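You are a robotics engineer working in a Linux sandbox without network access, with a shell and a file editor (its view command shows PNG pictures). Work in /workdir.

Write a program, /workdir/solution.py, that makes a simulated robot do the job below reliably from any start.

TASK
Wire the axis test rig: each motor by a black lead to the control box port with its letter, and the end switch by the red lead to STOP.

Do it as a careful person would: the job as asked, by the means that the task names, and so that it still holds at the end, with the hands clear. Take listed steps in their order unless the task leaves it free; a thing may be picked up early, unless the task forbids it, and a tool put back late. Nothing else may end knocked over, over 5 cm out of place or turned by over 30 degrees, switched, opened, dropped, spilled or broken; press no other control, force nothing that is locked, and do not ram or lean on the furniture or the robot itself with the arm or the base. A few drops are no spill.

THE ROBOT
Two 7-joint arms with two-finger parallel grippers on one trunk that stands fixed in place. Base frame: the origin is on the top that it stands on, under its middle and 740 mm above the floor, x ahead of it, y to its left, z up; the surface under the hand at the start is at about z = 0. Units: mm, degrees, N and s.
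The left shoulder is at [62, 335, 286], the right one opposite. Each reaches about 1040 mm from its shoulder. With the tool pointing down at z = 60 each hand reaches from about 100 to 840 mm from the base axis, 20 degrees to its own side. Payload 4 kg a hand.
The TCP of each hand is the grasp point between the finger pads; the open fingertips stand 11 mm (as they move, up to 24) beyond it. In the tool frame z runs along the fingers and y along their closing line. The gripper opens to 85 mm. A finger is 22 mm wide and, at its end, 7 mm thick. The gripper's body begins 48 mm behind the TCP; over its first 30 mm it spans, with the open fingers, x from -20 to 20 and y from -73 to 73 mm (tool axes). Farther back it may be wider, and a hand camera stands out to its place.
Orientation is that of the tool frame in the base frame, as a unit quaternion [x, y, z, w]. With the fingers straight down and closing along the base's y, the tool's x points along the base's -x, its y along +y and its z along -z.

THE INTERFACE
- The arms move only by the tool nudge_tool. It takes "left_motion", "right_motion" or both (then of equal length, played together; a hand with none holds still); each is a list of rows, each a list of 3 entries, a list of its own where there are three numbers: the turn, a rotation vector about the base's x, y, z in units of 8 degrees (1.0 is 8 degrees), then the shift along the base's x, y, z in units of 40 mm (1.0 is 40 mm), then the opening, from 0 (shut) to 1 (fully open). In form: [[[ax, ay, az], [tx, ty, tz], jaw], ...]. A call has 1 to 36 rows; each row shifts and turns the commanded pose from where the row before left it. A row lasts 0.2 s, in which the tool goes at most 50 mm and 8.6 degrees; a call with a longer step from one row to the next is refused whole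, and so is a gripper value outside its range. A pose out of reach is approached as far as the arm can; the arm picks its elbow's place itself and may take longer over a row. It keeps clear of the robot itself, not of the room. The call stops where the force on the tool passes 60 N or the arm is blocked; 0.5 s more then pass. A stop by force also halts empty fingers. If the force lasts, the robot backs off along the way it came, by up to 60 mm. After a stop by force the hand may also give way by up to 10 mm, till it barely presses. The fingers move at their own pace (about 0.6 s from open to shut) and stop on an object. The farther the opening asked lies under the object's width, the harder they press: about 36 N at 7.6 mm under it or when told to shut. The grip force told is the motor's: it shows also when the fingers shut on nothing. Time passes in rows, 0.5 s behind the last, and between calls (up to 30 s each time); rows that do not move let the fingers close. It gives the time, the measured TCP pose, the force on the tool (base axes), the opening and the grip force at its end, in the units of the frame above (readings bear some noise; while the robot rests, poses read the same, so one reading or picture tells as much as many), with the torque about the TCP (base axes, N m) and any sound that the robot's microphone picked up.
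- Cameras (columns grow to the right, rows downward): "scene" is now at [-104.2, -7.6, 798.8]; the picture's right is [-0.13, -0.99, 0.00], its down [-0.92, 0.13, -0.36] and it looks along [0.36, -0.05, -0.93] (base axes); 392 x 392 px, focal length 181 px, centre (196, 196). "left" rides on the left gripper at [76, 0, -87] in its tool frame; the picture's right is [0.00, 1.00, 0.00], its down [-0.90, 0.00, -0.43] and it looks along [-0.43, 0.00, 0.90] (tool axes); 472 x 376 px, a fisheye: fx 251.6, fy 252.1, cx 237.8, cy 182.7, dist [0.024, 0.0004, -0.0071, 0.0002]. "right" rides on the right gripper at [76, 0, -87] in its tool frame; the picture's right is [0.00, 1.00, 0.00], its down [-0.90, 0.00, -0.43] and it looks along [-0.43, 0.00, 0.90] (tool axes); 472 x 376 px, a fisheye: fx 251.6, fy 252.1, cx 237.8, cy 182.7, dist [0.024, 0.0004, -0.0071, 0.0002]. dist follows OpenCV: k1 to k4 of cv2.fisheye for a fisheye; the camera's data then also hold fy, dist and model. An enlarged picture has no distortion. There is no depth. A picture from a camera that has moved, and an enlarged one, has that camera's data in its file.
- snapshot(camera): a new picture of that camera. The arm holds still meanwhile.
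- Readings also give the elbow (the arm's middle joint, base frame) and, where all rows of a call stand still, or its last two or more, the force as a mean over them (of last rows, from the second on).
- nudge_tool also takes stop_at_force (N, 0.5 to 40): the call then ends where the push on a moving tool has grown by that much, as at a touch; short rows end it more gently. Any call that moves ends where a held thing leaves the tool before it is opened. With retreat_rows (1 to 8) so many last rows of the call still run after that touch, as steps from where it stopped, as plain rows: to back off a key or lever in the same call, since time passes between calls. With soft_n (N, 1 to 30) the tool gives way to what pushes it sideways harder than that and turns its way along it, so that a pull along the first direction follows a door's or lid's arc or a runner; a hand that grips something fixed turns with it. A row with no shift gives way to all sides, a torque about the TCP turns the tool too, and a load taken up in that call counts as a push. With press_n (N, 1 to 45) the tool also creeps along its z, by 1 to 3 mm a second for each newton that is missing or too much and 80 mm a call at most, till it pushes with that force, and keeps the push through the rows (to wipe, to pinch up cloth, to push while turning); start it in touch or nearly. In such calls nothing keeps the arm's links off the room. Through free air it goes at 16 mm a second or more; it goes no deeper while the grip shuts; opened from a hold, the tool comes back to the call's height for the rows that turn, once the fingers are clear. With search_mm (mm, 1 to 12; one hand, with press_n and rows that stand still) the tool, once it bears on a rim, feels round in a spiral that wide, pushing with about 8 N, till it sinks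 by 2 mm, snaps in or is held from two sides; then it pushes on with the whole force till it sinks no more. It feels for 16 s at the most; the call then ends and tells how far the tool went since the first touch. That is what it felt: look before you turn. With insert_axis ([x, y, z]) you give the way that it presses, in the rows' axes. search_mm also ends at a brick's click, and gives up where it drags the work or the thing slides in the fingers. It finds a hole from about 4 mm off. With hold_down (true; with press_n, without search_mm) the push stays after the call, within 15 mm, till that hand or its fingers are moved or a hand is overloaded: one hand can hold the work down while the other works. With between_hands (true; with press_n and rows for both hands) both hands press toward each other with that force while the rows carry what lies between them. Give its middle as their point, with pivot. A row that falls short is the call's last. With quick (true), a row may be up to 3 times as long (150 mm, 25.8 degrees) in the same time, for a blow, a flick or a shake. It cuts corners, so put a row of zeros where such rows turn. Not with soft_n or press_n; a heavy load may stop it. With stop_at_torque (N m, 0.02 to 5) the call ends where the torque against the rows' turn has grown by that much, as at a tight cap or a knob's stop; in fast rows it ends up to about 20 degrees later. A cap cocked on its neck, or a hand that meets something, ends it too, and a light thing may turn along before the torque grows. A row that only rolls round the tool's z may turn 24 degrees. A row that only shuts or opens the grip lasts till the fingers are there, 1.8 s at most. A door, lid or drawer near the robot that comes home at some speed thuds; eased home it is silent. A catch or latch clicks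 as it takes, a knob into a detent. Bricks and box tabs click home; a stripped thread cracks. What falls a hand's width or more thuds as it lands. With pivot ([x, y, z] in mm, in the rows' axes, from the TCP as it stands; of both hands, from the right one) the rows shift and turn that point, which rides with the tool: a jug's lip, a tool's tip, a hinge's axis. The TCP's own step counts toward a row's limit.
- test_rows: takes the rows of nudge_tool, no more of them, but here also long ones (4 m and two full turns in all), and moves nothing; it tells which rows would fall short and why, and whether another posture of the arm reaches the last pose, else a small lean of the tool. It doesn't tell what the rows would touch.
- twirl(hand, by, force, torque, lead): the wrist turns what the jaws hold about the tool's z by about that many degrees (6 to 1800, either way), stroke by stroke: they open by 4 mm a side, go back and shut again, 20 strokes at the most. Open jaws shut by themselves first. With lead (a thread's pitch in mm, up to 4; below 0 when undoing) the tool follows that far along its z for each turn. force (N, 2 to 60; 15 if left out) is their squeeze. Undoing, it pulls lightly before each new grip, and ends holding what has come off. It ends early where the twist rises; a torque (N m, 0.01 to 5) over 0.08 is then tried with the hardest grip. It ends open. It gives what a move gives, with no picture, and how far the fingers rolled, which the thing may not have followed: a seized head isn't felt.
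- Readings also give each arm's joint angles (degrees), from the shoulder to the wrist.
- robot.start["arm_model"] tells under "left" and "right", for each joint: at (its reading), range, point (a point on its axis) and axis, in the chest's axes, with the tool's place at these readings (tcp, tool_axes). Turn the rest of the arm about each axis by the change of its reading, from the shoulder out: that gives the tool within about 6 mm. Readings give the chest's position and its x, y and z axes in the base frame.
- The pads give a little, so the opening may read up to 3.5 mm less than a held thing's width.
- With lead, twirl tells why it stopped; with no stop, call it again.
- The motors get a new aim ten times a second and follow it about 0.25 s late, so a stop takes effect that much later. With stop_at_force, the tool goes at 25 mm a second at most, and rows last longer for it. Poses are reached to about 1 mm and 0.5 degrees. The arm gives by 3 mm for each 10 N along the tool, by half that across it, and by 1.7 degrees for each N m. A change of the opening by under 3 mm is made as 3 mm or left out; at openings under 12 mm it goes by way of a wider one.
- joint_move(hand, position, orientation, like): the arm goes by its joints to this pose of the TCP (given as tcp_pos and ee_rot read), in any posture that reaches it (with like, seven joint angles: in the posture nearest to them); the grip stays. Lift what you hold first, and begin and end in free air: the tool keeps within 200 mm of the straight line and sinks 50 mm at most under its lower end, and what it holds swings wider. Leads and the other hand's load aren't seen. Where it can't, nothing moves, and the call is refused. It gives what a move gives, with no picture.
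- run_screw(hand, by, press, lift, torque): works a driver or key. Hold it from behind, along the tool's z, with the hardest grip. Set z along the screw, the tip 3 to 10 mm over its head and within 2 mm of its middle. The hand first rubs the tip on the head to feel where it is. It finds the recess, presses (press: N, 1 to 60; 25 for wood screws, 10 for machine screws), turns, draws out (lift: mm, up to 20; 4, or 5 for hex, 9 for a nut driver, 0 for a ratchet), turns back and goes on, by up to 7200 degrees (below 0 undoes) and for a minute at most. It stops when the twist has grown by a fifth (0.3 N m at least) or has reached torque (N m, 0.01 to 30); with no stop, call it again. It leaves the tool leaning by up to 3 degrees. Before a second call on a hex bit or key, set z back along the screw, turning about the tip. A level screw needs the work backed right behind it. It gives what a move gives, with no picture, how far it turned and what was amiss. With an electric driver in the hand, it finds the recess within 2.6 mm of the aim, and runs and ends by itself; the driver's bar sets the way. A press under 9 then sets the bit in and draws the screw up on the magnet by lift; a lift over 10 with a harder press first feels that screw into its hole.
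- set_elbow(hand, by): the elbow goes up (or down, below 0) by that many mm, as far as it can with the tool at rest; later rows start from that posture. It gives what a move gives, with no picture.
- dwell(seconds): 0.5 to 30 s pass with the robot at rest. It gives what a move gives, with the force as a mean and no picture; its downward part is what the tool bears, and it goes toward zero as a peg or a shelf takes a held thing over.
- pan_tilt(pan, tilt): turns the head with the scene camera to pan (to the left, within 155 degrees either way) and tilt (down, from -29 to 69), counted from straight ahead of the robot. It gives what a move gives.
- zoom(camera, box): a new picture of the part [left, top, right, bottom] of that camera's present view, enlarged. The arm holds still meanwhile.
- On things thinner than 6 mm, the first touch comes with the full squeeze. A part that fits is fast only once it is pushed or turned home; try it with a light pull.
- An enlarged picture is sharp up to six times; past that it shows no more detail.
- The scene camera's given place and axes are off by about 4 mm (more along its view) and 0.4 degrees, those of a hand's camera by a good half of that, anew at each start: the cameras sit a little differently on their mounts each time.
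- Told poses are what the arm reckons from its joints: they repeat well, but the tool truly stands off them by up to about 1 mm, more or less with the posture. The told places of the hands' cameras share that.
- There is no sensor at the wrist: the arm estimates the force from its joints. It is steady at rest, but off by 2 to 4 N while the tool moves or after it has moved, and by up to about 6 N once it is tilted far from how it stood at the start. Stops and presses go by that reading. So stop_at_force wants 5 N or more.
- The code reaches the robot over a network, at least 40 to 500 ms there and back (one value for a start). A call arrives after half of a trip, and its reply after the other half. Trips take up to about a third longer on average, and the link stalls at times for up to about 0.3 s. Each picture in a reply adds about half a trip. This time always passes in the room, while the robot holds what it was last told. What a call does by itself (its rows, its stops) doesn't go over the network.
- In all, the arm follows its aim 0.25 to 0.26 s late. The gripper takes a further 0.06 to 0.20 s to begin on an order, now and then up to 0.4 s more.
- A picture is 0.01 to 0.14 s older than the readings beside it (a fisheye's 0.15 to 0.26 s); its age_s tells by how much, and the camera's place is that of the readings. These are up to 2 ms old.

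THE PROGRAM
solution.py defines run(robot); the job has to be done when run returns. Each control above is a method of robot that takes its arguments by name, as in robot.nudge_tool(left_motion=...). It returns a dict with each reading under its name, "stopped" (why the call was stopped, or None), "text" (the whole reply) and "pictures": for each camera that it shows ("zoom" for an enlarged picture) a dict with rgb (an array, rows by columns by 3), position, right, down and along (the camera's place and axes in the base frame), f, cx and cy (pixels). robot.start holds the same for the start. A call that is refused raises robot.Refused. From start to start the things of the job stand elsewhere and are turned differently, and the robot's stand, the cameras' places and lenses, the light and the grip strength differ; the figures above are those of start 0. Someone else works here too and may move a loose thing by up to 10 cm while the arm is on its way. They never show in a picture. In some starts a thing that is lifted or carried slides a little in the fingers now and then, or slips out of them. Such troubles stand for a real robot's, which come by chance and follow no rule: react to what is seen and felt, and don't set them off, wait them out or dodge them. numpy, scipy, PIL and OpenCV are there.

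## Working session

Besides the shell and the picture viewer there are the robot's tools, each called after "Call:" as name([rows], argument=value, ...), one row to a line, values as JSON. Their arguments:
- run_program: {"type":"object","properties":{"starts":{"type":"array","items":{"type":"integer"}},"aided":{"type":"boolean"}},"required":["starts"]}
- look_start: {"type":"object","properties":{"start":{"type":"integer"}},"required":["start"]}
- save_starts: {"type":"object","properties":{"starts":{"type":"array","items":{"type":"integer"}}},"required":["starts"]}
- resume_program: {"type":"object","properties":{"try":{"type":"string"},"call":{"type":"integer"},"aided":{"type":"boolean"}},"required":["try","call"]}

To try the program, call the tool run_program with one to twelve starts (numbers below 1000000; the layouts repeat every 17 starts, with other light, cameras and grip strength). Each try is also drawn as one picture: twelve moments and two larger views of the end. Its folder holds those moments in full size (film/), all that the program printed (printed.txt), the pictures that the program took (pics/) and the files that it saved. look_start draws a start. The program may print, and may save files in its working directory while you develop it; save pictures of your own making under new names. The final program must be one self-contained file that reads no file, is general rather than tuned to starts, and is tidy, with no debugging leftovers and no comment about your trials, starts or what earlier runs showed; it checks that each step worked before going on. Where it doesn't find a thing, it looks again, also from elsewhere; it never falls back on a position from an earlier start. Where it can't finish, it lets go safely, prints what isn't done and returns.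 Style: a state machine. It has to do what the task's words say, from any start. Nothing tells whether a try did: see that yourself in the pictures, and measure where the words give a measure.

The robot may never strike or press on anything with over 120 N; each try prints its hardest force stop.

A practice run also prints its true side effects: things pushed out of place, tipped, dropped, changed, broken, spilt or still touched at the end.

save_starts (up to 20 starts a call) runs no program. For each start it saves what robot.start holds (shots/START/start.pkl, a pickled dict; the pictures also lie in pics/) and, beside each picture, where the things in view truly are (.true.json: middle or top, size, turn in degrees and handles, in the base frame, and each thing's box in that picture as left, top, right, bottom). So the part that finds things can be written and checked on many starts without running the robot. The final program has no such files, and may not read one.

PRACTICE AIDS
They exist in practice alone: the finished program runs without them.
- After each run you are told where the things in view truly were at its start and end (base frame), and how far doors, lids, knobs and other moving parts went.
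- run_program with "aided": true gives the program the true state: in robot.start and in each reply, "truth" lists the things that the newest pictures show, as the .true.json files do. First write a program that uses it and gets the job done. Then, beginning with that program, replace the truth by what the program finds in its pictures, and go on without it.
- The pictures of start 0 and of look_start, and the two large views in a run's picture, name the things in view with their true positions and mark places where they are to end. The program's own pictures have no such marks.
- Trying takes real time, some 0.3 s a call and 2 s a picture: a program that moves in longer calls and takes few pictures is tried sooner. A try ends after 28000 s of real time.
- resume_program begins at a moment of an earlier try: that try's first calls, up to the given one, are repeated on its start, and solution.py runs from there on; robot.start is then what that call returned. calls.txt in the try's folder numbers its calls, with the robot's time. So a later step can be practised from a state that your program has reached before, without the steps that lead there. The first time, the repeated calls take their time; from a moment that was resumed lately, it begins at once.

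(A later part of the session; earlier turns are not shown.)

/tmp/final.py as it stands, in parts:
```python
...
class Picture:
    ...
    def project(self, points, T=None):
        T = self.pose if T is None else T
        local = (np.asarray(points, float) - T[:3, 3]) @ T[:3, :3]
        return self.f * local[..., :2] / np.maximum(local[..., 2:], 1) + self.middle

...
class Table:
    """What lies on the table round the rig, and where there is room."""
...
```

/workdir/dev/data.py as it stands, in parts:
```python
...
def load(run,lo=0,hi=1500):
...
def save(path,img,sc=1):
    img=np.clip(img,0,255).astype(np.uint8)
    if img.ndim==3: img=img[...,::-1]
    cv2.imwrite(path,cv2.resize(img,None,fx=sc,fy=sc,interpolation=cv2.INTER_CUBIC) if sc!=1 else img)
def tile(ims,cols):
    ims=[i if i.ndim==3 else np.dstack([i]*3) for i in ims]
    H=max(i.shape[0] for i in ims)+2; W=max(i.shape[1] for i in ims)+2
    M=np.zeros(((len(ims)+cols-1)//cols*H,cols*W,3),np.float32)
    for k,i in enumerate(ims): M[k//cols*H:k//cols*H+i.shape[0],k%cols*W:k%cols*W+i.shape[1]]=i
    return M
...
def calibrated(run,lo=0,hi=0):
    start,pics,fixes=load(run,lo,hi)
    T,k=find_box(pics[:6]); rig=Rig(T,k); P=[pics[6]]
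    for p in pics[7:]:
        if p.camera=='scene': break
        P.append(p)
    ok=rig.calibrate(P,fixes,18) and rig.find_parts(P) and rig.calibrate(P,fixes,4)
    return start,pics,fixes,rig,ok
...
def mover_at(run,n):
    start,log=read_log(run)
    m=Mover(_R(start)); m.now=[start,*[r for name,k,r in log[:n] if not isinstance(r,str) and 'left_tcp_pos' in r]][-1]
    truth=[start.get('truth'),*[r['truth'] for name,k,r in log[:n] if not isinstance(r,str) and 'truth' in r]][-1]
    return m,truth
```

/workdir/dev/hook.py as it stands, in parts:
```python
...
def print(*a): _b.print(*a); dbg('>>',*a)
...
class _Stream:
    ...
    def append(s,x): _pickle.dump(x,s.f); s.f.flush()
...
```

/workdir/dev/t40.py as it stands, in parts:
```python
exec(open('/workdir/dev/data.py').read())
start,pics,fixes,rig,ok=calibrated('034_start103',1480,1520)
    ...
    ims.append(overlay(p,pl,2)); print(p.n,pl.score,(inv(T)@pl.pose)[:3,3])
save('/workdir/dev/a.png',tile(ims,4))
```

```bash
cd /workdir; cat > dev/t41.py <<'E'
# t41.py run lo hi x y [half] : pictures between two calls round a point
exec(open('/workdir/dev/data.py').read())
run,lo,hi=sys.argv[1],int(sys.argv[2]),int(sys.argv[3]); c=np.array([float(sys.argv[4]),float(sys.argv[5]),8]); half=float(sys.argv[6]) if len(sys.argv)>6 else 200
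start,pics,fixes=load(run,lo,hi)
ims=[]
for p in pics:
    if not lo<=p.n<=hi: continue
    u=p.project(c)
    if not(0<u[0]<p.rgb.shape[1] and 0<u[1]<p.rgb.shape[0]): continue
    r=int(p.f*half/norm(c-p.eye))
    im=cv2.resize(cv2.getRectSubPix((np.sqrt(np.clip(p.rgb,0,255)/255)*255).astype(np.uint8),(2*r,2*r),tuple(map(float,u))),(400,400),interpolation=cv2.INTER_CUBIC)
    cv2.putText(im,f'{p.n} {p.camera}',(2,12),0,.45,(255,255,0),1); ims.append(im)
print(len(ims)); ims=ims[:12]
save('/workdir/dev/a.png',tile(ims,4))
E
python dev/t41.py 034_start111 567 660 430 -292 150; awk '/^  #/{n=substr($1,2)+0} n>=594 && n<=620' runs/034_start111/debug.txt | cut -c1-170
```

```text
10
  #594 nudge r {'stop_at_force': 9} t1284.1 p[397.4, -422.7, 105.2] F[-0.1, 1.8, 0.8] w11.2 q[-15, 27, 23, 122, -42, 46, 34] 
STATE present
  #595 test right every row is in reach
  #596 nudge r {'stop_at_force': 9} t1290.7 p[433.9, -378.5, 233.3] F[-1.7, 0.9, 1.4] w11.2 q[13, 27, 45, 96, -28, 83, -21] 
STATE hand_over
  #597 nudge l  t1292.2 p[379.8, 499.8, 338.7] F[0.0, -0.5, -0.9] w37.6 q[-18, 7, 11, 93, -1, 80, -105] 
  #598 test left every row is in reach
  #599 nudge l  t1298.7 p[390.7, -302.3, 264.9] F[-1.3, -1.2, 1.6] w37.6 q[71, 32, 11, 99, 20, -5, -26] 
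  #600 dwell r  t1299.9 p[433.8, -378.4, 233.1] F[-1.6, 0.9, 1.4] w11.2 q[13, 27, 45, 96, -28, 83, -21] 
  #601 zoom left
  #602 zoom right
FIT held ('left', 'right') [51. 58. 60.] [-1.1 -0.4 -2.7] [ 0.3 -9.6 -0.4]
>> hand_over: the plug is not to be made out in the fingers
STATE recover
  #603 nudge l  t1306.3 p[390.8, -301.9, 265.0] F[-1.4, -1.2, 1.6] w37.6 q[71, 32, 11, 99, 20, -5, -26] 
  #604 test left every row is in reach
  #605 nudge l {'stop_at_force': 9} t1309.6 p[366.3, -259.2, 298.3] F[-1.2, -1.7, 1.5] w37.6 q[73, 23, 12, 106, 20, -4, -25] 
  #606 joint l  t1314.7 p[379.3, 500.5, 340.8] F[1.2, -0.8, -0.5] w37.6 q[-4, 7, 28, 94, -3, 80, -13] 
  #607 nudge l  t1316.0 p[379.5, 500.3, 340.6] F[1.3, -0.8, -0.6] w84.8 q[-4, 7, 28, 94, -3, 80, -13] 
STATE lay_down
  #608 test right every row is in reach
  #609 nudge r {'stop_at_force': 6} t1317.1 p[433.8, -378.3, 233.1] F[-1.6, 0.8, 1.3] w11.2 q[13, 27, 45, 96, -28, 83, -21] 
  #610 nudge r {'stop_at_force': 9} t1329.5 p[536.2, -328.0, 55.5] F[-1.0, 3.1, 3.1] w10.8 q[4, 46, 24, 95, -42, 58, 38] 
  #611 nudge r {'stop_at_force': 7} t1331.1 p[536.6, -328.5, 30.7] F[-2.0, 2.0, 1.8] w10.8 q[3, 49, 23, 95, -43, 56, 40] 
  #612 nudge r  t1332.2 p[536.6, -328.5, 30.9] F[-1.8, 2.0, 1.9] w28.0 q[3, 49, 23, 95, -43, 56, 40] 
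  #613 test right every row is in reach
  #614 nudge r {'stop_at_force': 9} t1335.4 p[539.3, -347.6, 88.1] F[-1.8, 1.7, 1.2] w28.0 q[2, 44, 25, 92, -39, 63, 37] 
  #615 test right every row is in reach
  #616 nudge r {'stop_at_force': 6} t1343.4 p[539.1, -347.9, 264.7] F[-1.0, 0.9, 0.0] w28.0 q[4, 31, 29, 78, -31, 86, 24] 
  #617 nudge r {'stop_at_force': 6} t1344.7 p[539.1, -347.6, 278.7] F[-1.7, 0.5, 0.6] w28.0 q[4, 31, 29, 77, -30, 88, 23] 
STATE survey
  #618 test right every row is in reach
  #619 nudge r  t1347.1 p[380.2, -500.2, 340.3] F[-0.9, 1.9, 0.4] w28.0 q[4, 8, 37, 93, -5, 81, 34] 
  #620 nudge r  t1348.4 p[379.9, -499.9, 340.2] F[-1.3, 1.6, 0.1] w85.2 q[4, 7, 37, 94, -4, 80, 34] 
```

View /workdir/dev/a.png

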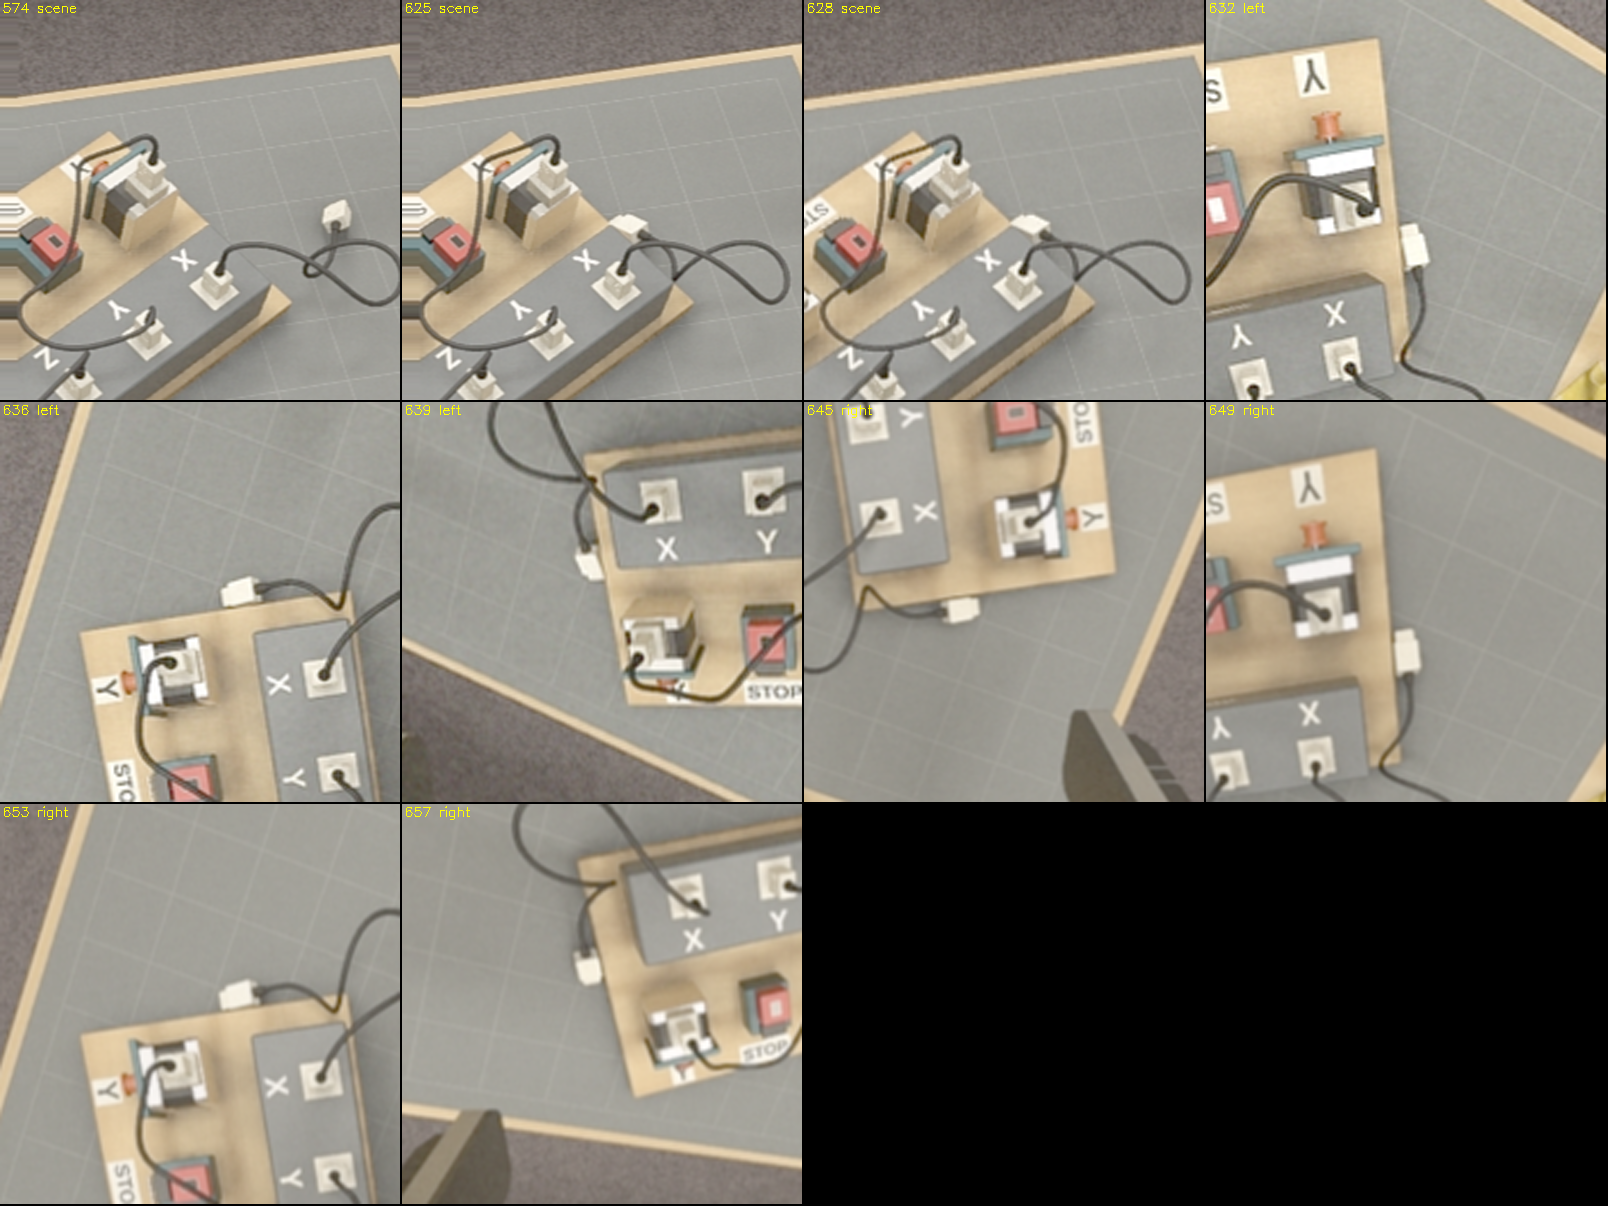

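```bash
cd /workdir; for r in runs/028_start* runs/034_start*; do echo -n "$(basename $r): "; awk '/^HANG/{printf " H%s", substr($2,1,5)} /^STATE (trail|lay_down|fetch|search)/{printf " %s", substr($2,1,3)} /^PULLED/{printf " P%d",$2} /^STATE release/{printf " |"} /^STRETCH/{printf " S%d",$2} END{print ""}' $r/debug.txt | sed 's/\( sea\| fet\)\{4,\}/ sea.../g' | cut -c1-250; done; grep -h STRETCH runs/0[23]*/debug.txt
```

```text
028_start17:  H228.0 | lay | H282.0 lay H294.0 | |
028_start18:  H284.0 | | H284.0 | | lay lay lay H252.0 | | H64.0 tra P97 lay H138.0 tra P296 lay H236.0 | |
028_start19:  H294.0 | | H118.0 tra P343 lay H306.0 | | lay lay lay H312.0 | | H234.0 | lay lay |
028_start20:  H258.0 | | H268.0 | | H248.0 lay H220.0 | lay | H216.0 | |
028_start21:  H290.0 | | H268.0 | | H46.0 tra P157 lay H214.0 | sea | H284.0 | |
028_start22:  H306.0 | | H308.0 | | H272.0 | | H302.0 | |
028_start24:  H114.0 tra P371 lay H228.0 | | H304.0 | | H0 tra P160 lay lay H224.0 | | H248.0 | lay sea... lay lay |
028_start26:  H286.0 | | H240.0 | sea | lay lay lay H222.0 | sea...
028_start27:  H266.0 | | H304.0 | | H192 lay H160.0 tra P196 P576 lay H162.0 tra P359 lay H298.0 | | H292.0 | |
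028_start29:  H266.0 | | H280.0 | | H300.0 | | H262.0 | |
028_start30:  H282.0 | | H190.0 | | H282.0 lay H234.0 |
028_start33:  H274.0 | | H308.0 | | H266.0 | | H156.0 tra P369 lay H248.0 lay H308.0 | |
034_start100:  H280.0 | | H262.0 | | H248.0 | | H294.0 | |
034_start101:  H276.0 | | H280.0 | | H294.0 | | H138.0 tra P366 lay H230.0 | |
034_start102:  H286.0 | | H282.0 lay H260.0 | lay lay sea sea lay sea... lay lay lay lay
034_start103:  H0 tra P363 lay H330.0 | | H276.0 | | lay H252 | | H52 tra P358 lay H270.0 | lay lay lay lay lay sea...
034_start104:  H302.0 | | H118.0 tra P326 lay H300.0 | sea lay | lay H284.0 | | H236.0 | lay |
034_start105:  H262.0 | | H274.0 | | H246.0 lay H232.0 | lay lay sea fet lay S282 | H214.0 | |
034_start106:  H298.0 | | H276.0 | | H0 tra P144 lay H256.0 | sea | H282.0 | |
034_start107:  H288.0 | | H304.0 | | H260.0 | | H280.0 | |
034_start108:  H292.0 | | H302.0 | lay | H296.0 lay H300.0 | | H212.0 | |
034_start109:  H140.0 tra P371 lay H228.0 | | H274.0 | | H0 tra lay H280.0 | | H250.0 | lay |
034_start111:  H280.0 | | H240.0 | sea fet lay S325 | lay H220.0 | lay sea...
STRETCH 333.3635045325246 [ 1.8  1.8 -2. ]
STRETCH 282.8947923230986 [-1.6 -1.4 -0.4]
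STRETCH 325.6830971381437 [ 6.3 -0.9 -4. ]
```

```bash
cd /workdir; cat src/45_topview.py; cat > dev/t42.py <<'E'
# t42.py run n ax ay : the room map from the survey that ends at call n
exec(open('/workdir/dev/data.py').read())
ims=[]
for run,n in zip(sys.argv[1::2],map(int,sys.argv[2::2])):
    start,pics,fixes,rig,ok=calibrated(run,n-8,n)
    P=[p for p in pics if p.camera=='scene' and n-8<=p.n<=n][-6:]
    m,_=mover_at(run,n); m.things=[rig.body]
    t=Table(P,rig,m)
    pts=t.view.points*[1,1,0]
    room=t.room(pts.reshape(-1,3)).reshape(pts.shape[:2])
    print(t.litter.max(), room.min())
    im=np.sqrt(np.clip(t.view.rgb,0,255)/255)*255
    ims+=[im, np.dstack([np.clip(-room*100,0,255),np.clip(t.litter*1000,0,255),im[...,2]*.6])]
save('/workdir/dev/a.png',tile(ims,4))
E
python dev/t42.py 034_start102 385 034_start102 423 034_start102 460 034_start102 632; awk '/^  #/{n=substr($1,2)+0} n>=383 && n<=414' runs/034_start102/debug.txt | cut -c1-150 | grep -v 'zoom\|test'
```

```text
# ---------------------------------------------------------------- views from above

TABLE_MIDDLE, TABLE_HALF = np.array([240.0, 0, 0]), (410, 620)


def ramp(value, low, high):
    return np.clip((value - low) / (high - low), 0, 1)


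def disc(diameter):
    return cv2.getStructuringElement(cv2.MORPH_ELLIPSE, (int(diameter) | 1,) * 2)


def redness(rgb):
    """High for red, also under glare; low for orange, wood and grey."""
    r, g, b = np.moveaxis(rgb, -1, 0)
    return (r - g - 1.5 * np.maximum(g - b, 0)) / (r + 20)


class TopView:
    """Pictures laid onto a level plane, and how much each cell looks white, red and black."""

    def __init__(self, pictures, middle, half, pitch, boxes=()):
        self.points = grid(step(middle), *half, pitch)
        self.pitch = pitch
        self.rgb = np.zeros(self.points.shape, np.float32)
        nearest = np.full(self.points.shape[:2], np.inf)
        for picture in pictures:
            off = np.abs(picture.project(self.points) / picture.rgb.shape[1::-1] - 0.5).max(-1)
            better = (off < nearest) & (off < 0.495)
            better[better] = picture.sees(self.points[better], boxes=boxes)
            self.rgb[better], nearest[better] = picture.sample(self.points)[better], off[better]
        self.seen = np.isfinite(nearest)
        self.rgb[~self.seen] = np.median(self.rgb[self.seen], axis=0) if self.seen.any() else 0
        smooth = cv2.GaussianBlur(self.rgb, (0, 0), 0.7 / pitch)
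        r, _, b = smooth.transpose(2, 0, 1) + 8
        ground = cv2.medianBlur(smooth[..., 2].astype(np.uint8), min(int(70 / pitch) | 1, 255)) + 8.0
        self.marks = {
            "white": ramp(b / ground, 1.2, 1.5) * ramp(b / r, 0.52, 0.64),
            "red": ramp(redness(smooth), 0.17, 0.35),
            "black": ramp(1 - r / cv2.morphologyEx(r, cv2.MORPH_CLOSE, disc(12 / pitch)), 0.15, 0.4)}

    def at(self, image, points):
        """The values of an image of this view under the points."""
        cells = (np.asarray(points)[..., :2] - self.points[0, 0, :2]) / self.pitch
        return ndimage.map_coordinates(image, [cells[..., 1], cells[..., 0]], order=1)


def peaks(image, apart, least):
    """Rows and columns of an image's local maxima, the highest first."""
    rows, columns = np.nonzero((image >= cv2.dilate(image, disc(2 * apart))) & (image > least))
    found = []
    for k in np.argsort(-image[rows, columns]):
        if all(np.hypot(rows[k] - r, columns[k] - c) > apart for r, c in found):
            found.append((rows[k], columns[k]))
    return found
0.6672679 -7.283308252506181
0.66991085 -7.297086365334913
0.67461264 -7.308667297363281
0.67046756 -7.294824833869934
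BOX (array([-2.5, -1.8]), np.float64(0.19687039080288912))
TARGET [-107.9  -18.9   68.1] [(0, None)]
STATE choose
PLUGS [([-8.0, -250.0], 1.0), ([73.0, -212.0], 0.91), ([386.0, -342.0], 0.59)]
PICK right [ 386.5 -342.5    5.5] -0.381516534349728 False
STATE measure
  #387 nudge r  t956.6 p[367.4, -383.5, 85.7] F[-1.9, 0.3, -0.5] w85.1 q[-28, 32, 18, 131, -59, 50, -23] 
  #388 dwell r  t957.9 p[367.7, -382.5, 86.1] F[-0.1, -0.9, -0.5] w85.1 q[-27, 32, 18, 132, -59, 49, -23] 
  #390 nudge r {'stop_at_force': 9} t964.7 p[454.0, -333.7, 144.8] F[-1.9, -1.6, 0.6] w85.1 q[-14, 26, 17, 121, -55, 53, -49] 
  #391 dwell r  t966.1 p[454.0, -333.8, 144.9] F[-1.8, -1.7, 0.5] w85.1 q[-14, 26, 17, 121, -55, 53, -49] 
  #393 nudge r {'stop_at_force': 9} t972.1 p[367.2, -383.4, 86.2] F[1.3, -1.3, -0.7] w85.1 q[-28, 32, 18, 132, -59, 49, -23] 
FIT lying (np.float64(0.8157894736842105), array([   0.8,   -0.6,    0. ,   -0.2,   -0.2,   -1. ,    0.6,    0.8,   -0.3,  386. , -332.1,    7.9]))
STATE pick_up
  #395 nudge r  t976.4 p[384.8, -366.7, 95.8] F[-2.9, 0.1, -0.2] w85.1 q[7, 32, 40, 121, -44, 55, -66] 
  #397 dwell r  t978.0 p[385.0, -366.7, 95.9] F[-2.8, 0.7, -0.7] w85.1 q[7, 32, 40, 121, -44, 55, -66] 
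FIT again 0.8918918918918919 [-0.3 -0.1  0.7]
  #399 nudge r  t980.3 p[385.0, -366.7, 95.8] F[-2.8, 0.6, -0.8] w23.9 q[7, 32, 40, 121, -44, 55, -66] 
  #400 nudge r {'stop_at_force': 9} t983.9 p[383.0, -349.1, 48.3] F[-1.8, 0.2, -1.4] w23.9 q[5, 38, 34, 125, -52, 48, -59] 
  #401 nudge r {'stop_at_force': 9} t985.6 p[382.1, -344.4, 29.3] F[-0.5, -0.2, 1.9] w23.9 q[4, 40, 32, 126, -56, 45, -56] 
  #402 nudge r  t986.8 p[382.2, -344.5, 29.6] F[-0.2, 0.1, 2.1] w10.6 q[4, 40, 32, 126, -56, 45, -56] 
  #403 nudge r {'stop_at_force': 9} t990.9 p[385.1, -366.0, 105.8] F[-2.2, -1.0, -2.7] w10.6 q[7, 31, 40, 121, -42, 56, -68] 
STATE lay_down
  #405 nudge r {'stop_at_force': 6} t992.8 p[384.8, -366.3, 116.1] F[-0.6, 0.6, -1.8] w10.6 q[8, 29, 41, 120, -41, 57, -69] 
  #406 nudge r {'stop_at_force': 9} t1010.8 p[142.1, -156.3, 55.8] F[1.6, -0.2, 0.7] w11.0 q[60, 29, 6, 137, -15, 33, -49] 
  #407 nudge r {'stop_at_force': 7} t1013.0 p[142.1, -156.4, 34.3] F[-0.6, 1.2, -0.1] w11.0 q[58, 33, 4, 137, -16, 28, -47] ['stopped in row 5 (right 
  #408 nudge r  t1014.3 p[142.2, -156.5, 34.3] F[-0.4, 1.0, -0.9] w28.1 q[58, 33, 4, 137, -16, 28, -47] 
  #410 nudge r {'stop_at_force': 9} t1017.9 p[157.5, -145.0, 92.1] F[1.2, 1.0, 0.2] w28.1 q[60, 24, 8, 132, -12, 43, -51] 
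  #412 nudge r {'stop_at_force': 6} t1026.3 p[157.4, -145.0, 267.9] F[1.1, -1.2, -2.0] w28.1 q[61, 3, 8, 115, -6, 80, -60] 
  #413 nudge r {'stop_at_force': 6} t1027.5 p[157.4, -145.2, 277.3] F[3.0, 0.5, -0.9] w28.1 q[61, 2, 8, 113, -6, 82, -61] 
STATE survey
```

View /workdir/dev/a.png

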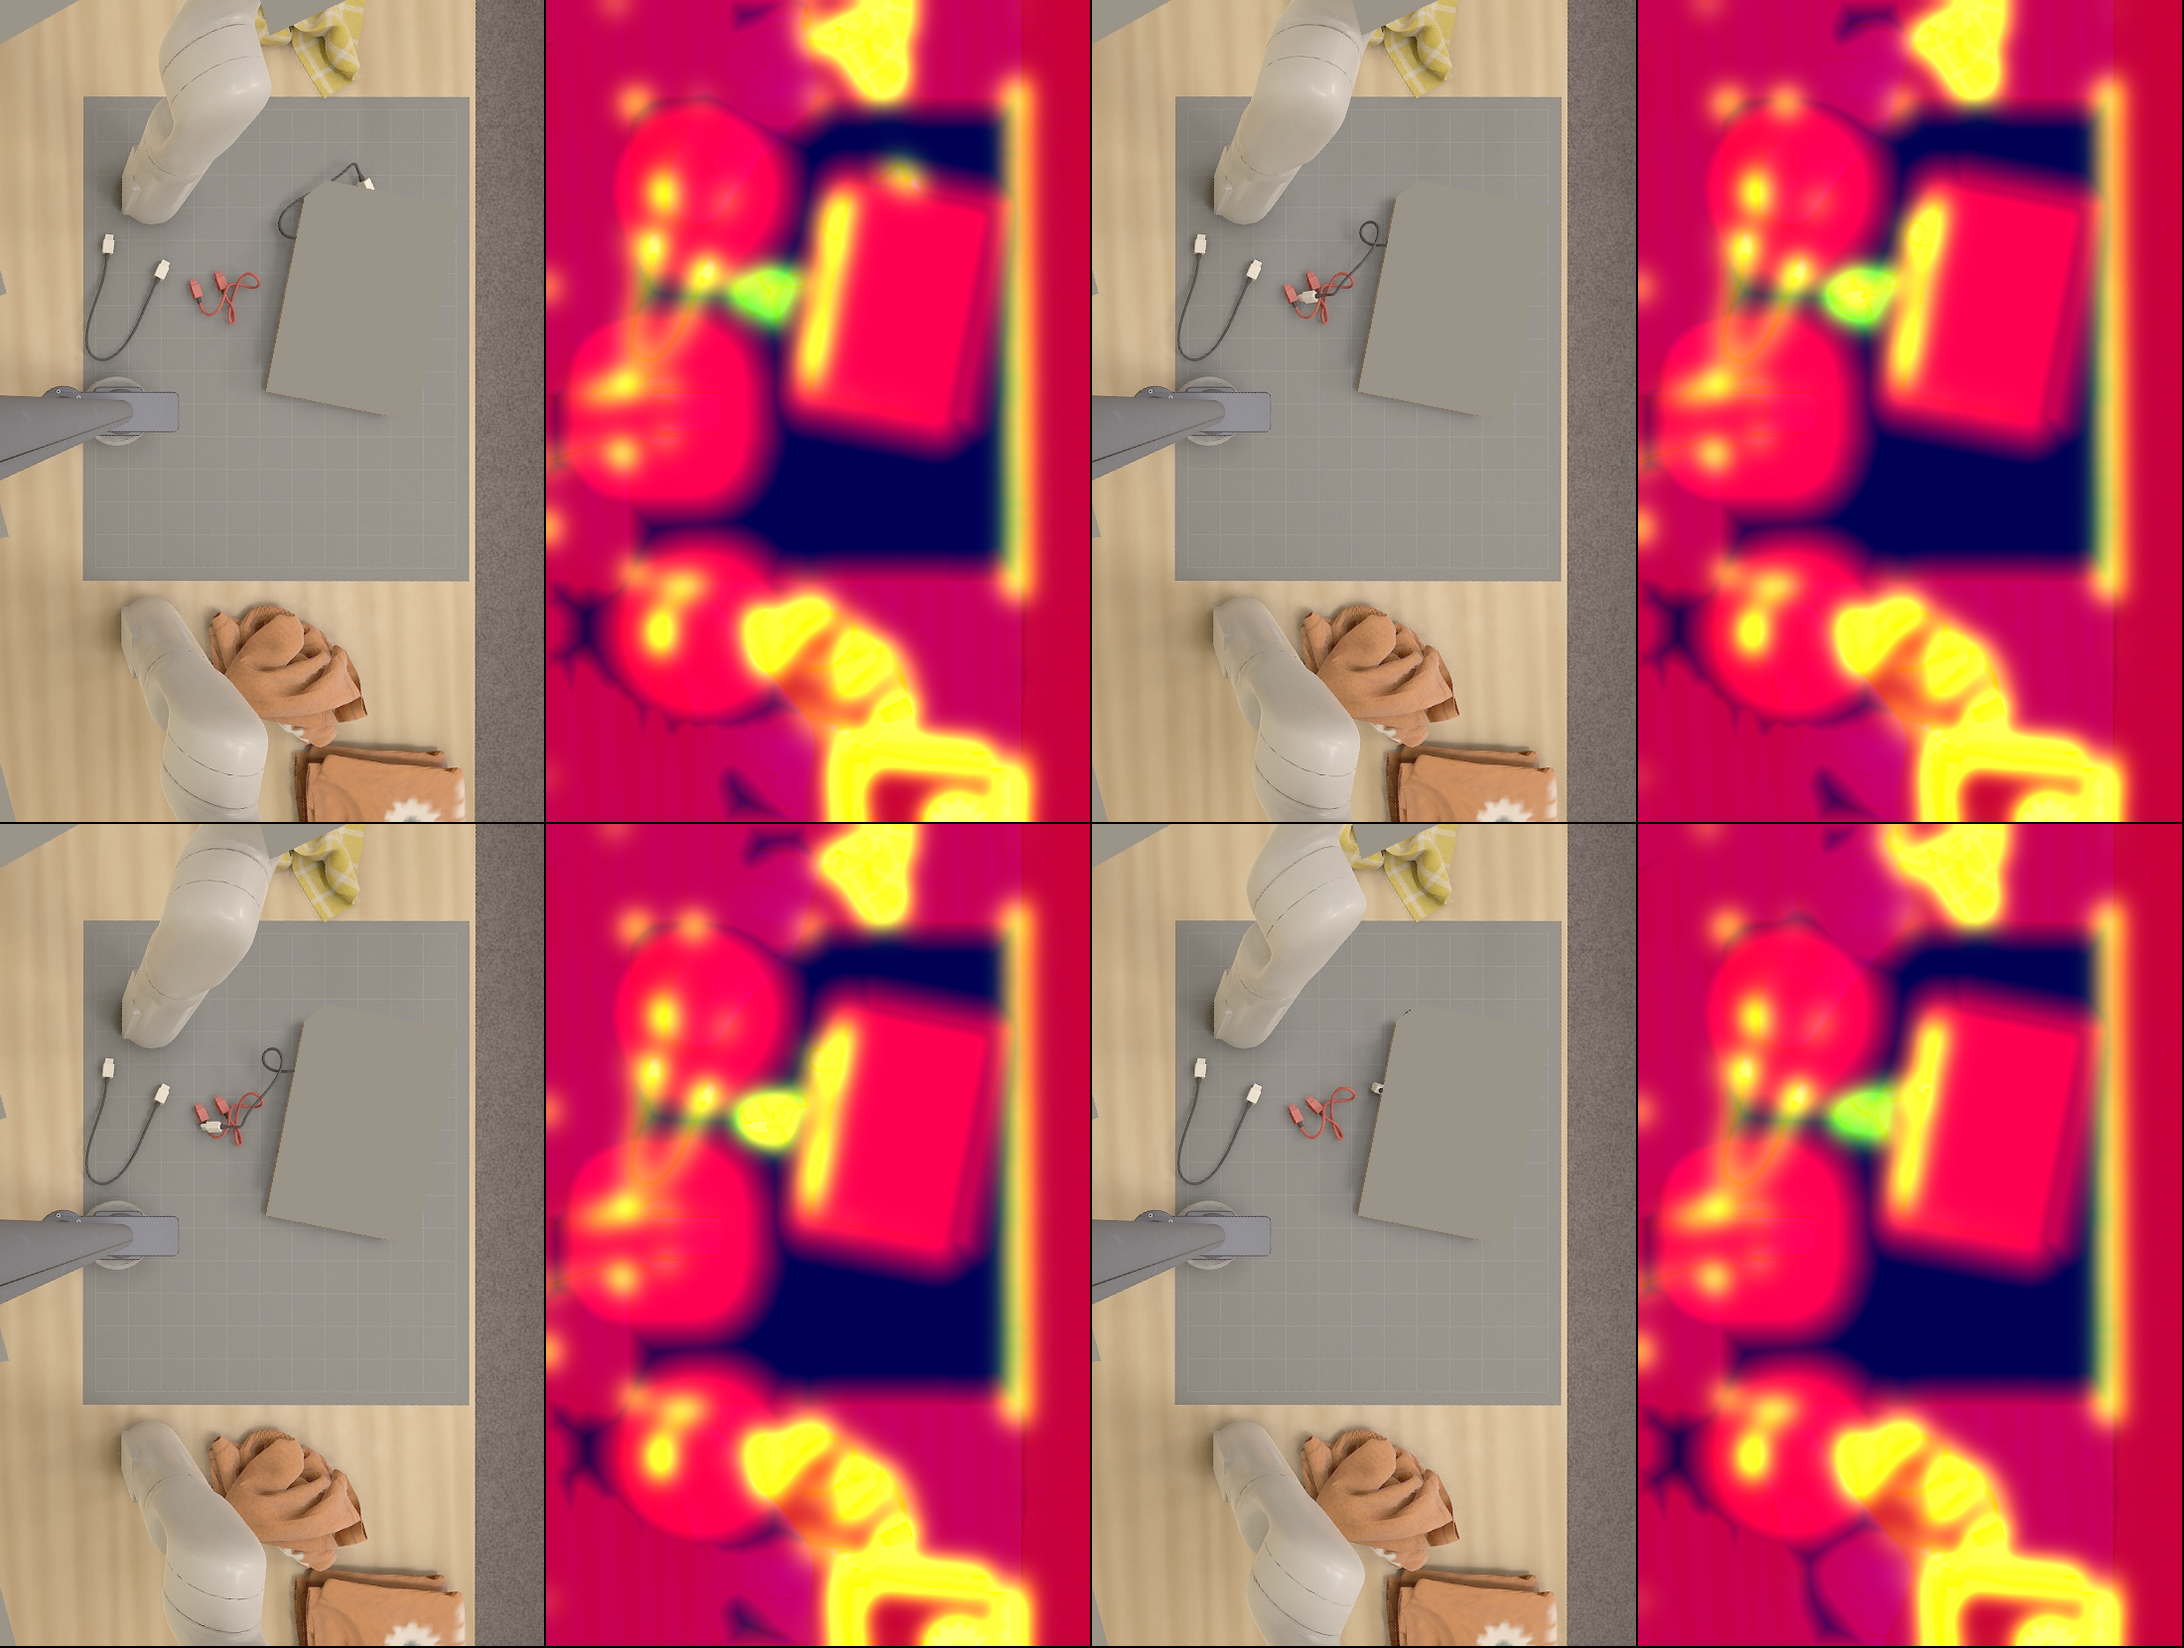

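```bash
cd /workdir; for r in runs/034_start* runs/028_start*; do awk -v r=$(basename $r) '/^  #/{n=substr($1,2)} /^FIT held/ && /left.*right|right.*left/{s=$0; sub(/^[^[]*\[ */,"",s); split(s,a,/[. \]]+/); m=a[1]>a[2]?a[1]:a[2]; m=m>a[3]?m:a[3]; if(m<68) print r,n,m,substr($0,28)}' $r/debug.txt; done; grep -c "^FIT held ('[a-z]*', '" runs/034_start*/debug.txt | awk -F: '{s+=$2} END{print s}'; cat src/57_held.py | sed -n 60,134p
```

```text
034_start102 240 66 [53. 66. 64.] [1.3 0.  0.4] [ 1.  -2.8 -0.2]
034_start103 460 67 [54. 67. 65.] [ 1.2 -0.4  1.1] [-0.4  0.8 -0.3]
034_start104 169 67 [58. 67. 66.] [-0.9 -0.1 -0. ] [ 1.  -2.4 -0.9]
034_start104 470 47 [ 5. 41. 47.] [-6.8 -0.4  1.4] [0.6 4.4 0.5]
034_start104 913 67 [37. 67. 65.] [-1.1 -0.6 -0.3] [-0.4 -9.5  0.9]
034_start105 462 57 [-3.  7. 57.] [-4.9 -0.1 -4.9] [-2.4 42.5  6.1]
034_start105 599 49 [31. 39. 49.] [-7.5 -0.1  2.2] [1.8 6.4 3.1]
034_start108 165 66 [62. 66. 62.] [-0.2  0.   0.1] [0.1 1.  0.2]
034_start111 248 62 [52. 61. 62.] [-1.5  0.1 -1.5] [-0.9 -6.6 -4.4]
034_start111 602 60 [51. 58. 60.] [-1.1 -0.4 -2.7] [ 0.3 -9.6 -0.4]
028_start17 176 66 [52. 66. 64.] [-0.6 -0.4  0.4] [ 0.1 -6.5  1.7]
028_start17 231 63 [46. 63. 63.] [-2.   0.3 -0.6] [ 0.8 -3.1 -1.9]
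028_start17 307 64 [53. 62. 64.] [-0.4  0.4  0. ] [-0.3  2.4 -6.8]
028_start20 405 46 [ 1. 15. 46.] [-8.1 -0.5  6.5] [ 0.1 10.7  5.1]
028_start20 541 59 [41. 55. 59.] [ 2.3 -0.6 -0.3] [ 1.2 20.6  2.8]
028_start20 593 61 [48. 57. 61.] [ 1.4 -0.3  0.3] [-1.8  0.9  1.9]
028_start22 168 66 [45. 66. 64.] [-0.6  0.3 -0.1] [ 0.1  6.4 -0.6]
028_start24 648 66 [59. 66. 64.] [ 0.1 -0.5  0.8] [ 0.3 -2.9 -1.3]
028_start24 1354 51 [38. 51. 49.] [ 1.1 -0.5  1.6] [ 2.   2.3 -0.8]
028_start26 243 63 [55. 62. 63.] [-0.9  0.1 -1.4] [-1.5 -5.8 -4.8]
028_start33 621 58 [ 8. 53. 58.] [-8.5  0.9  0.8] [-1.5  9.2 -1.2]
178
        points[..., 2:] += 0.5 * (norm(out, axis=1, keepdims=True) == 1) * np.sign(eye[..., 2:] - spots[:, 2:])
        hidden = np.any([hidden_by(*solid, eye, spots + (radius + 0.15) * out) for solid in self.solids], axis=0)
        world = apply(poses, points)
        across = picture.project(apply(poses, points + normal * np.sign(outward))) - picture.project(world)
        u, v = np.moveaxis(unit(across), -1, 0)
        (xx, xy, yy), (x, y, _) = (np.moveaxis(picture.sample(world, image), -1, 0) for image in maps)
        wrong = np.maximum((x * u + y * v) * side[:, 0], 0) * ((np.abs(outward) > 0.99) | (side < 0))[..., 0]
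        found = 1.3 * (xx * u * u + 2 * xy * u * v + yy * v * v) - 0.3 * (xx + yy) - 0.5 * wrong
        weight = weight[:, 0] * ~hidden
        face, boot = (picture.sample(apply(poses, points), maps[1])[..., 2] for points in (self.face, self.boot))
        contrast = ramp(face[:, -9:] - np.median(boot, axis=1, keepdims=True), 0.1, 0.5).mean(1)
        uneven = ramp(np.ptp(face, axis=1), 0.3, 0.9)
        return ((found - 0.05) * weight).sum(1) / (0.5 * weight.sum(1) + 25) + 0.4 * contrast - 0.15 * uneven


def fit_held(pictures, colour, roll, guess, spread):
    """The grip frame that best fits the pictures, within a spread (mm and degrees) round a guess, and its score.

    It holds for the first picture; each other one may be a little out of place."""
    shape = HeldShape(colour, roll)
    spread = np.r_[spread, [1.8] * 3 * (len(pictures) - 1)]

    def poses(changes):
        T = np.tile(np.eye(4), (changes.shape[1], 1, 1))
        T[:, :3, :3] = Rotation.from_rotvec(changes[3:6].T, degrees=True).as_matrix()
        T[:, :3, 3] = changes[:3].T
        each = np.repeat((guess @ T)[None], len(pictures), 0)
        each[1:, :, :3, 3] += np.swapaxes(changes[6:].reshape(-1, 3, len(T)), 1, 2)
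        return each

    def scores(changes):
        return np.mean([shape.likeness(*view) for view in zip(pictures, maps, poses(changes))], axis=0)

    best = np.zeros(len(spread))
    for blur, reach in ((0.5, spread), (0.15, np.minimum(spread, np.r_[1.5, 1.5, 1.5, 6, 6, 6, spread[6:] / 2]))):
        maps = [shape.maps(picture, norm(picture.eye - guess[:3, 3]), blur) for picture in pictures]
        best = optimize.differential_evolution(
            lambda changes: 0.02 * ((changes.T / spread) ** 2).sum(1) - scores(changes),
            np.c_[best - reach, best + reach], x0=best, popsize=250 // len(spread), maxiter=60, tol=0.002, seed=0,
            strategy="currenttobest1bin", recombination=0.9, mutation=(0.4, 0.9),
            vectorized=True, updating="deferred", polish=False).x
    return poses(best[:, None])[0, 0], scores(best[:, None])[0]


def hanging_marks(picture, other, colour, distance):
    """How much each pixel looks like a plug or a red cord that the other picture of the same view lacks."""
    mm = picture.f / distance
    own, then = (cv2.GaussianBlur(p.rgb, (0, 0), 0.8) for p in (picture, other))
    if colour == "red":
        marks = ramp(redness(own), 0.17, 0.35) * ramp(redness(own) - redness(then), 0.1, 0.25)
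    else:
        blue = np.log(own[..., 2] + 8)
        gain = np.minimum(cv2.morphologyEx(blue, cv2.MORPH_TOPHAT, disc(30 * mm)), blue - np.log(then[..., 2] + 8))
        marks = ramp(cv2.morphologyEx(gain, cv2.MORPH_OPEN, disc(5 * mm)), 0.1, 0.3)
    for ball, radius in zip(picture.balls, np.tile(RADII, 2)):
        along = (ball - picture.eye) @ picture.pose[:3, 2]
        size = picture.f * (radius + 10) * norm(ball - picture.eye) / max(along, 50) ** 2
        cv2.circle(marks, picture.project(ball).astype(int).tolist(), int(size), 0, -1)
    return cv2.blur(marks, (int(7 * mm) | 1,) * 2)


def measure_hang(pictures, points, colour):
    """How far the far end of a lead hangs below the point that it hangs from; 0 if it doesn't show.

    The two pictures are of one view, with the lead moved from the first point to the second between them."""
    depths = np.arange(40, 345, 4)
    found = []
    for picture, other, point in zip(pictures, pictures[::-1], points):
        marks = hanging_marks(picture, other, colour, norm(point - 150 * UP - picture.eye))
        across = unit(np.cross(point - picture.eye, UP))
        spots = point + np.arange(-80, 81, 3)[:, None] * across - depths[:, None, None] * UP
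        seen = (picture.sample(spots, marks) * picture.sees(spots, 4)).max(1)
        found.append(depths[seen >= max(0.3, 0.7 * seen.max())].max(initial=0))
    return np.mean(found) if min(found) else max(found)
```

```bash
cd /workdir; cat src/40_camera.py | sed -n 1,75p; cat dev/t36.py dev/stray_sets2.py; sed -n 1,40p src/55_plug.py; grep -n "def finger_reach" -A12 src/*.py | head -30
```

```text
# ---------------------------------------------------------------- pictures

CAMERA_IN_TOOL = pose((75.7, 0, -87.1), (-0.43, 0, 0.903), (0, 1, 0))


def camera_pose(camera, data, mover):
    """A hand's camera is placed by its tool, so that the two always agree."""
    if camera in HANDS:
        return mover.tool(camera) @ CAMERA_IN_TOOL
    return pose(data["position"], data["along"], data["right"])


class Picture:
    """An undistorted picture with its camera's pose (x right, y down, z along)."""

    def __init__(self, camera, data, fixes, mover):
        self.camera, self.fixes = camera, fixes
        self.rgb = data["rgb"].astype(np.float32)
        self.told = camera_pose(camera, data, mover)
        self.f, self.middle = data["f"], np.array([data["cx"], data["cy"]]) - 0.5
        self.balls = np.concatenate([mover.balls(hand)[0] for hand in HANDS])
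        self.fingers = [box for hand in HANDS for box in finger_boxes(mover.tool(hand), mover.width(hand))]

    @property
    def pose(self):
        return self.told @ self.fixes[self.camera]

    @property
    def eye(self):
        return self.pose[:3, 3]

    def project(self, points, T=None):
        T = self.pose if T is None else T
        local = (np.asarray(points, float) - T[:3, 3]) @ T[:3, :3]
        return self.f * local[..., :2] / np.maximum(local[..., 2:], 1) + self.middle

    def ray(self, pixel):
        return unit(self.pose[:3, :3] @ np.r_[(np.asarray(pixel) - self.middle) / self.f, 1])

    def sees(self, points, margin=2, boxes=()):
        """Which points are within the frame, and neither behind a finger nor behind one of the boxes."""
        uv = self.project(points)
        seen = ((uv >= margin) & (uv < np.array(self.rgb.shape[1::-1]) - 1 - margin)).all(-1)
        for T, half in [*self.fingers, *boxes]:
            seen &= ~hidden_by(T, half, self.eye, points)
        return seen

    def sample(self, points, image=None):
        """The picture's values at a grid of points."""
        uv = self.project(points).astype(np.float32)
        return cv2.remap(self.rgb if image is None else image, uv, None, cv2.INTER_LINEAR,
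                         borderMode=cv2.BORDER_REPLICATE)


def hidden_by(T, half, eye, points):
    """Which points lie behind a box, seen from the eye."""
    origin = (eye - T[:3, 3]) @ T[:3, :3]
    ray = (np.asarray(points) - eye) @ T[:3, :3]
    ray = np.where(np.abs(ray) < 1e-9, 1e-9, ray)
    a, b = (-half - origin) / ray, (half - origin) / ray
    enter = np.maximum.reduce(list(np.moveaxis(np.minimum(a, b), -1, 0)))
    leave = np.minimum.reduce(list(np.moveaxis(np.maximum(a, b), -1, 0)))
    return (enter < leave) & (enter < 1) & (leave > 0)


def finger_reach(width):
    """How far the fingertips stand beyond the TCP at this opening."""
    return 23.6 - 12.6 * (max(width, 0) / OPENING) ** 2.6


def finger_boxes(tool, width):
    """Boxes round the fingers and the links behind them."""
    tip = finger_reach(width)
    return [(tool @ step((0, side * (width / 2 + y), tip - z)), np.array(half))
exec(open('/workdir/dev/data.py').read())
def revive(v,fixes):
    p=Picture.__new__(Picture); vars(p).update(v); p.fixes=fixes; p.rgb=p.rgb.astype(np.float32); return p
def stray_sets(pattern='*'):
    for f in sorted(glob.glob(f'/workdir/dev/strays_{pattern}.pkl')):
        for d in pickle.load(open(f,'rb')):
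            rig=Rig(d['pose'],3); S=[Socket(*s) for s in d['sockets']]; rig.ports,rig.parts=S[:4],S[4:]
            rig.bare=[revive(v,d['fixes']) for v in d['bare']],rig.pose
            T=[t for t in d['truth'] if t['name'].endswith('plug') and (t['name'][0]=='m')==(d['colour']=='white') and not any(norm(t['centre']-apply(rig.at(s),(0,0,10)))<8 for s in S)]
            yield d['name'],[revive(v,d['fixes']) for v in d['pics']],rig,d['colour'],d['near'],T
if __name__=='__main__':
  m,_=mover_at('028_start26',1); ims=[]
  for name,P,rig,col,near,T in stray_sets(sys.argv[1] if len(sys.argv)>1 else '*'):
    table=Table(P[:1],rig,m); t0=time.time()
    f=find_strays(P,table,col,near)
    print(name,col,len(P),round(time.time()-t0,1),[np.round(t['centre']).tolist() for t in T],__import__('resource').getrusage(0).ru_maxrss//1000)
    for p in f[:3]:
        t=min(T,key=lambda t:norm(t['centre']-p.middle))
        print('   ',p.middle.round(),round(float(p.score),2),'off',(p.middle-t['centre']).round(),'axis',p.pose[:3,2],{k:np.round(v) for k,v in t.items() if k in('yaw','tilt')})
    if f: ims+=[overlay(p,f[0],.9) for p in (P[0],P[2],P[5])]
  save('dev/a.png',tile(ims,9))
exec(open('/workdir/dev/data.py').read())
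import re,os
def slim(p): return {k:(v.astype(np.uint8) if k=='rgb' else v) for k,v in vars(p).items() if k in('camera','rgb','told','f','middle','balls','fingers','n')}
run=sys.argv[1]
spans=[]; n=0; lo=None
for l in open(f'runs/{run}/debug.txt'):
    m=re.match(r'  #(\d+)',l)
    if m: n=int(m.group(1))
    if l.startswith('STATE'):
        if lo is not None: spans.append((lo+1,n)); lo=None
        if 'search' in l: lo=n
print(run,spans)
start,pics,fixes,rig,ok=calibrated(run)
P0=[pics[6]]
for p in pics[7:]:
    if p.camera=='scene': break
    P0.append(p)
start,log=read_log(run); sets=[]; last=None
for lo,hi in spans:
    P=[]; now=start; truth=None
    for n,(name,k,r) in enumerate(log,1):
        if isinstance(r,str): continue
        if 'left_tcp_pos' in r: now=r
        if name=='zoom' and lo<=n<=hi:
            p=Picture(k['camera'],r['pictures']['zoom'],fixes,FakeMover(now)); p.n=n; P.append(slim(p))
            truth={**(truth or {}),**{(t['name'],tuple(np.round(np.array(t['centre'])/8))):t for t in r['truth']}}
    if not P or P[0]['camera']!='scene': continue
    truth=list(truth.values()); plugs=[t for t in truth if t['name'].endswith('plug')]
    S=rig.ports+rig.parts; filled=[any(norm(t['centre']-apply(rig.at(s),(0,0,10)))<8 for t in plugs) for s in S]
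    if sum(filled)%2==0: continue
    pairs=rig.pairs(P0); a,b=[p for p in pairs if filled[S.index(p[0])]!=filled[S.index(p[1])]][0]
    seat=a if filled[S.index(a)] else b
    key=sorted(tuple(np.round(np.array(t['centre'])/10)) for t in plugs)
    if key==last: continue
    last=key
    sets.append(dict(name=f'{run}_{lo}',pics=P,truth=truth,colour=a.colour,near=apply(rig.at(seat),(0,0,39)),pose=rig.pose,sockets=[(s.colour,s.spot,f) for s,f in zip(S,filled)],fixes=fixes,bare=[slim(p) for p in P0]))
    print(' ',lo,hi,a.colour,len(P),[np.round(t['centre']).tolist() for t in plugs if (t['name'][0]=='m')==(a.colour=='white') and not any(norm(t['centre']-apply(rig.at(s),(0,0,10)))<8 for s in S)])
if sets: pickle.dump(sets[:4],open(f'dev/strays_{run}.pkl','wb'))

# ---------------------------------------------------------------- plugs
# A plug's frame lies in the front face of its body; z points to the tip and y along the wide side.

BODY, TONGUE, BOOT = 20.0, 8.0, 9.0  # lengths
CORD = 320.0  # its length
THICK = 11.0
WIDE = {"white": 16.0, "red": 13.0}
CORD_COLOUR = {"white": "black", "red": "red"}


@dataclass(eq=False)
class Plug:
    colour: str
    pose: np.ndarray
    score: float = 0.0

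    @property
    def middle(self):
        return apply(self.pose, (0, 0, -BODY / 2))

    def lies_like(self, other):
        return norm(self.middle - other.middle) < 9 and abs(self.pose[:3, 2] @ other.pose[:3, 2]) > 0.85


def find_plugs(view, colour, least=0.35):
    """The plugs in a view of the table, the surest first: patches of their shape with a boot and a cord."""
    cells = int(24 / view.pitch)
    x, y = np.meshgrid(*[np.arange(-cells, cells + 1) * view.pitch] * 2)
    solid = cv2.morphologyEx(view.marks[colour], cv2.MORPH_OPEN, disc(6.5 / view.pitch))
    best, yaws = np.zeros((2,) + view.seen.shape, np.float32)
    for yaw in range(0, 360, 10):
        c, s, _ = heading(yaw)
        along, across = x * c + y * s - BODY / 2, np.abs(y * c - x * s)
        inside = (along > 1 - BODY) & (along < TONGUE - 2) & (across < np.where(along < 0, 5.5, 3))
        around = (along > -BODY - 7) & (along < TONGUE + 6) & (across < 15) & (
            (across > 11) | (along > TONGUE + 3) | (along < -BODY - 3))
        boot = (along > -BODY - BOOT) & (along < -BODY - 3) & (across < 2.5)
        score = cv2.filter2D((solid + view.marks[colour]) / 2, -1, inside / inside.sum() - around / around.sum())
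        score *= 0.4 + 0.6 * cv2.filter2D(view.marks["black"], -1, boot / boot.sum())
src/40_camera.py:67:def finger_reach(width):
src/40_camera.py-68-    """How far the fingertips stand beyond the TCP at this opening."""
src/40_camera.py-69-    return 23.6 - 12.6 * (max(width, 0) / OPENING) ** 2.6
src/40_camera.py-70-
src/40_camera.py-71-
src/40_camera.py-72-def finger_boxes(tool, width):
src/40_camera.py-73-    """Boxes round the fingers and the links behind them."""
src/40_camera.py-74-    tip = finger_reach(width)
src/40_camera.py-75-    return [(tool @ step((0, side * (width / 2 + y), tip - z)), np.array(half))
src/40_camera.py-76-            for side in (-1, 1)
src/40_camera.py-77-            for y, z, half in ((3.5, 19, (11, 3.5, 19)), (9, 24, (8, 6, 17)), (14, 62, (20, 17, 24)))]
src/40_camera.py-78-
src/40_camera.py-79-
```

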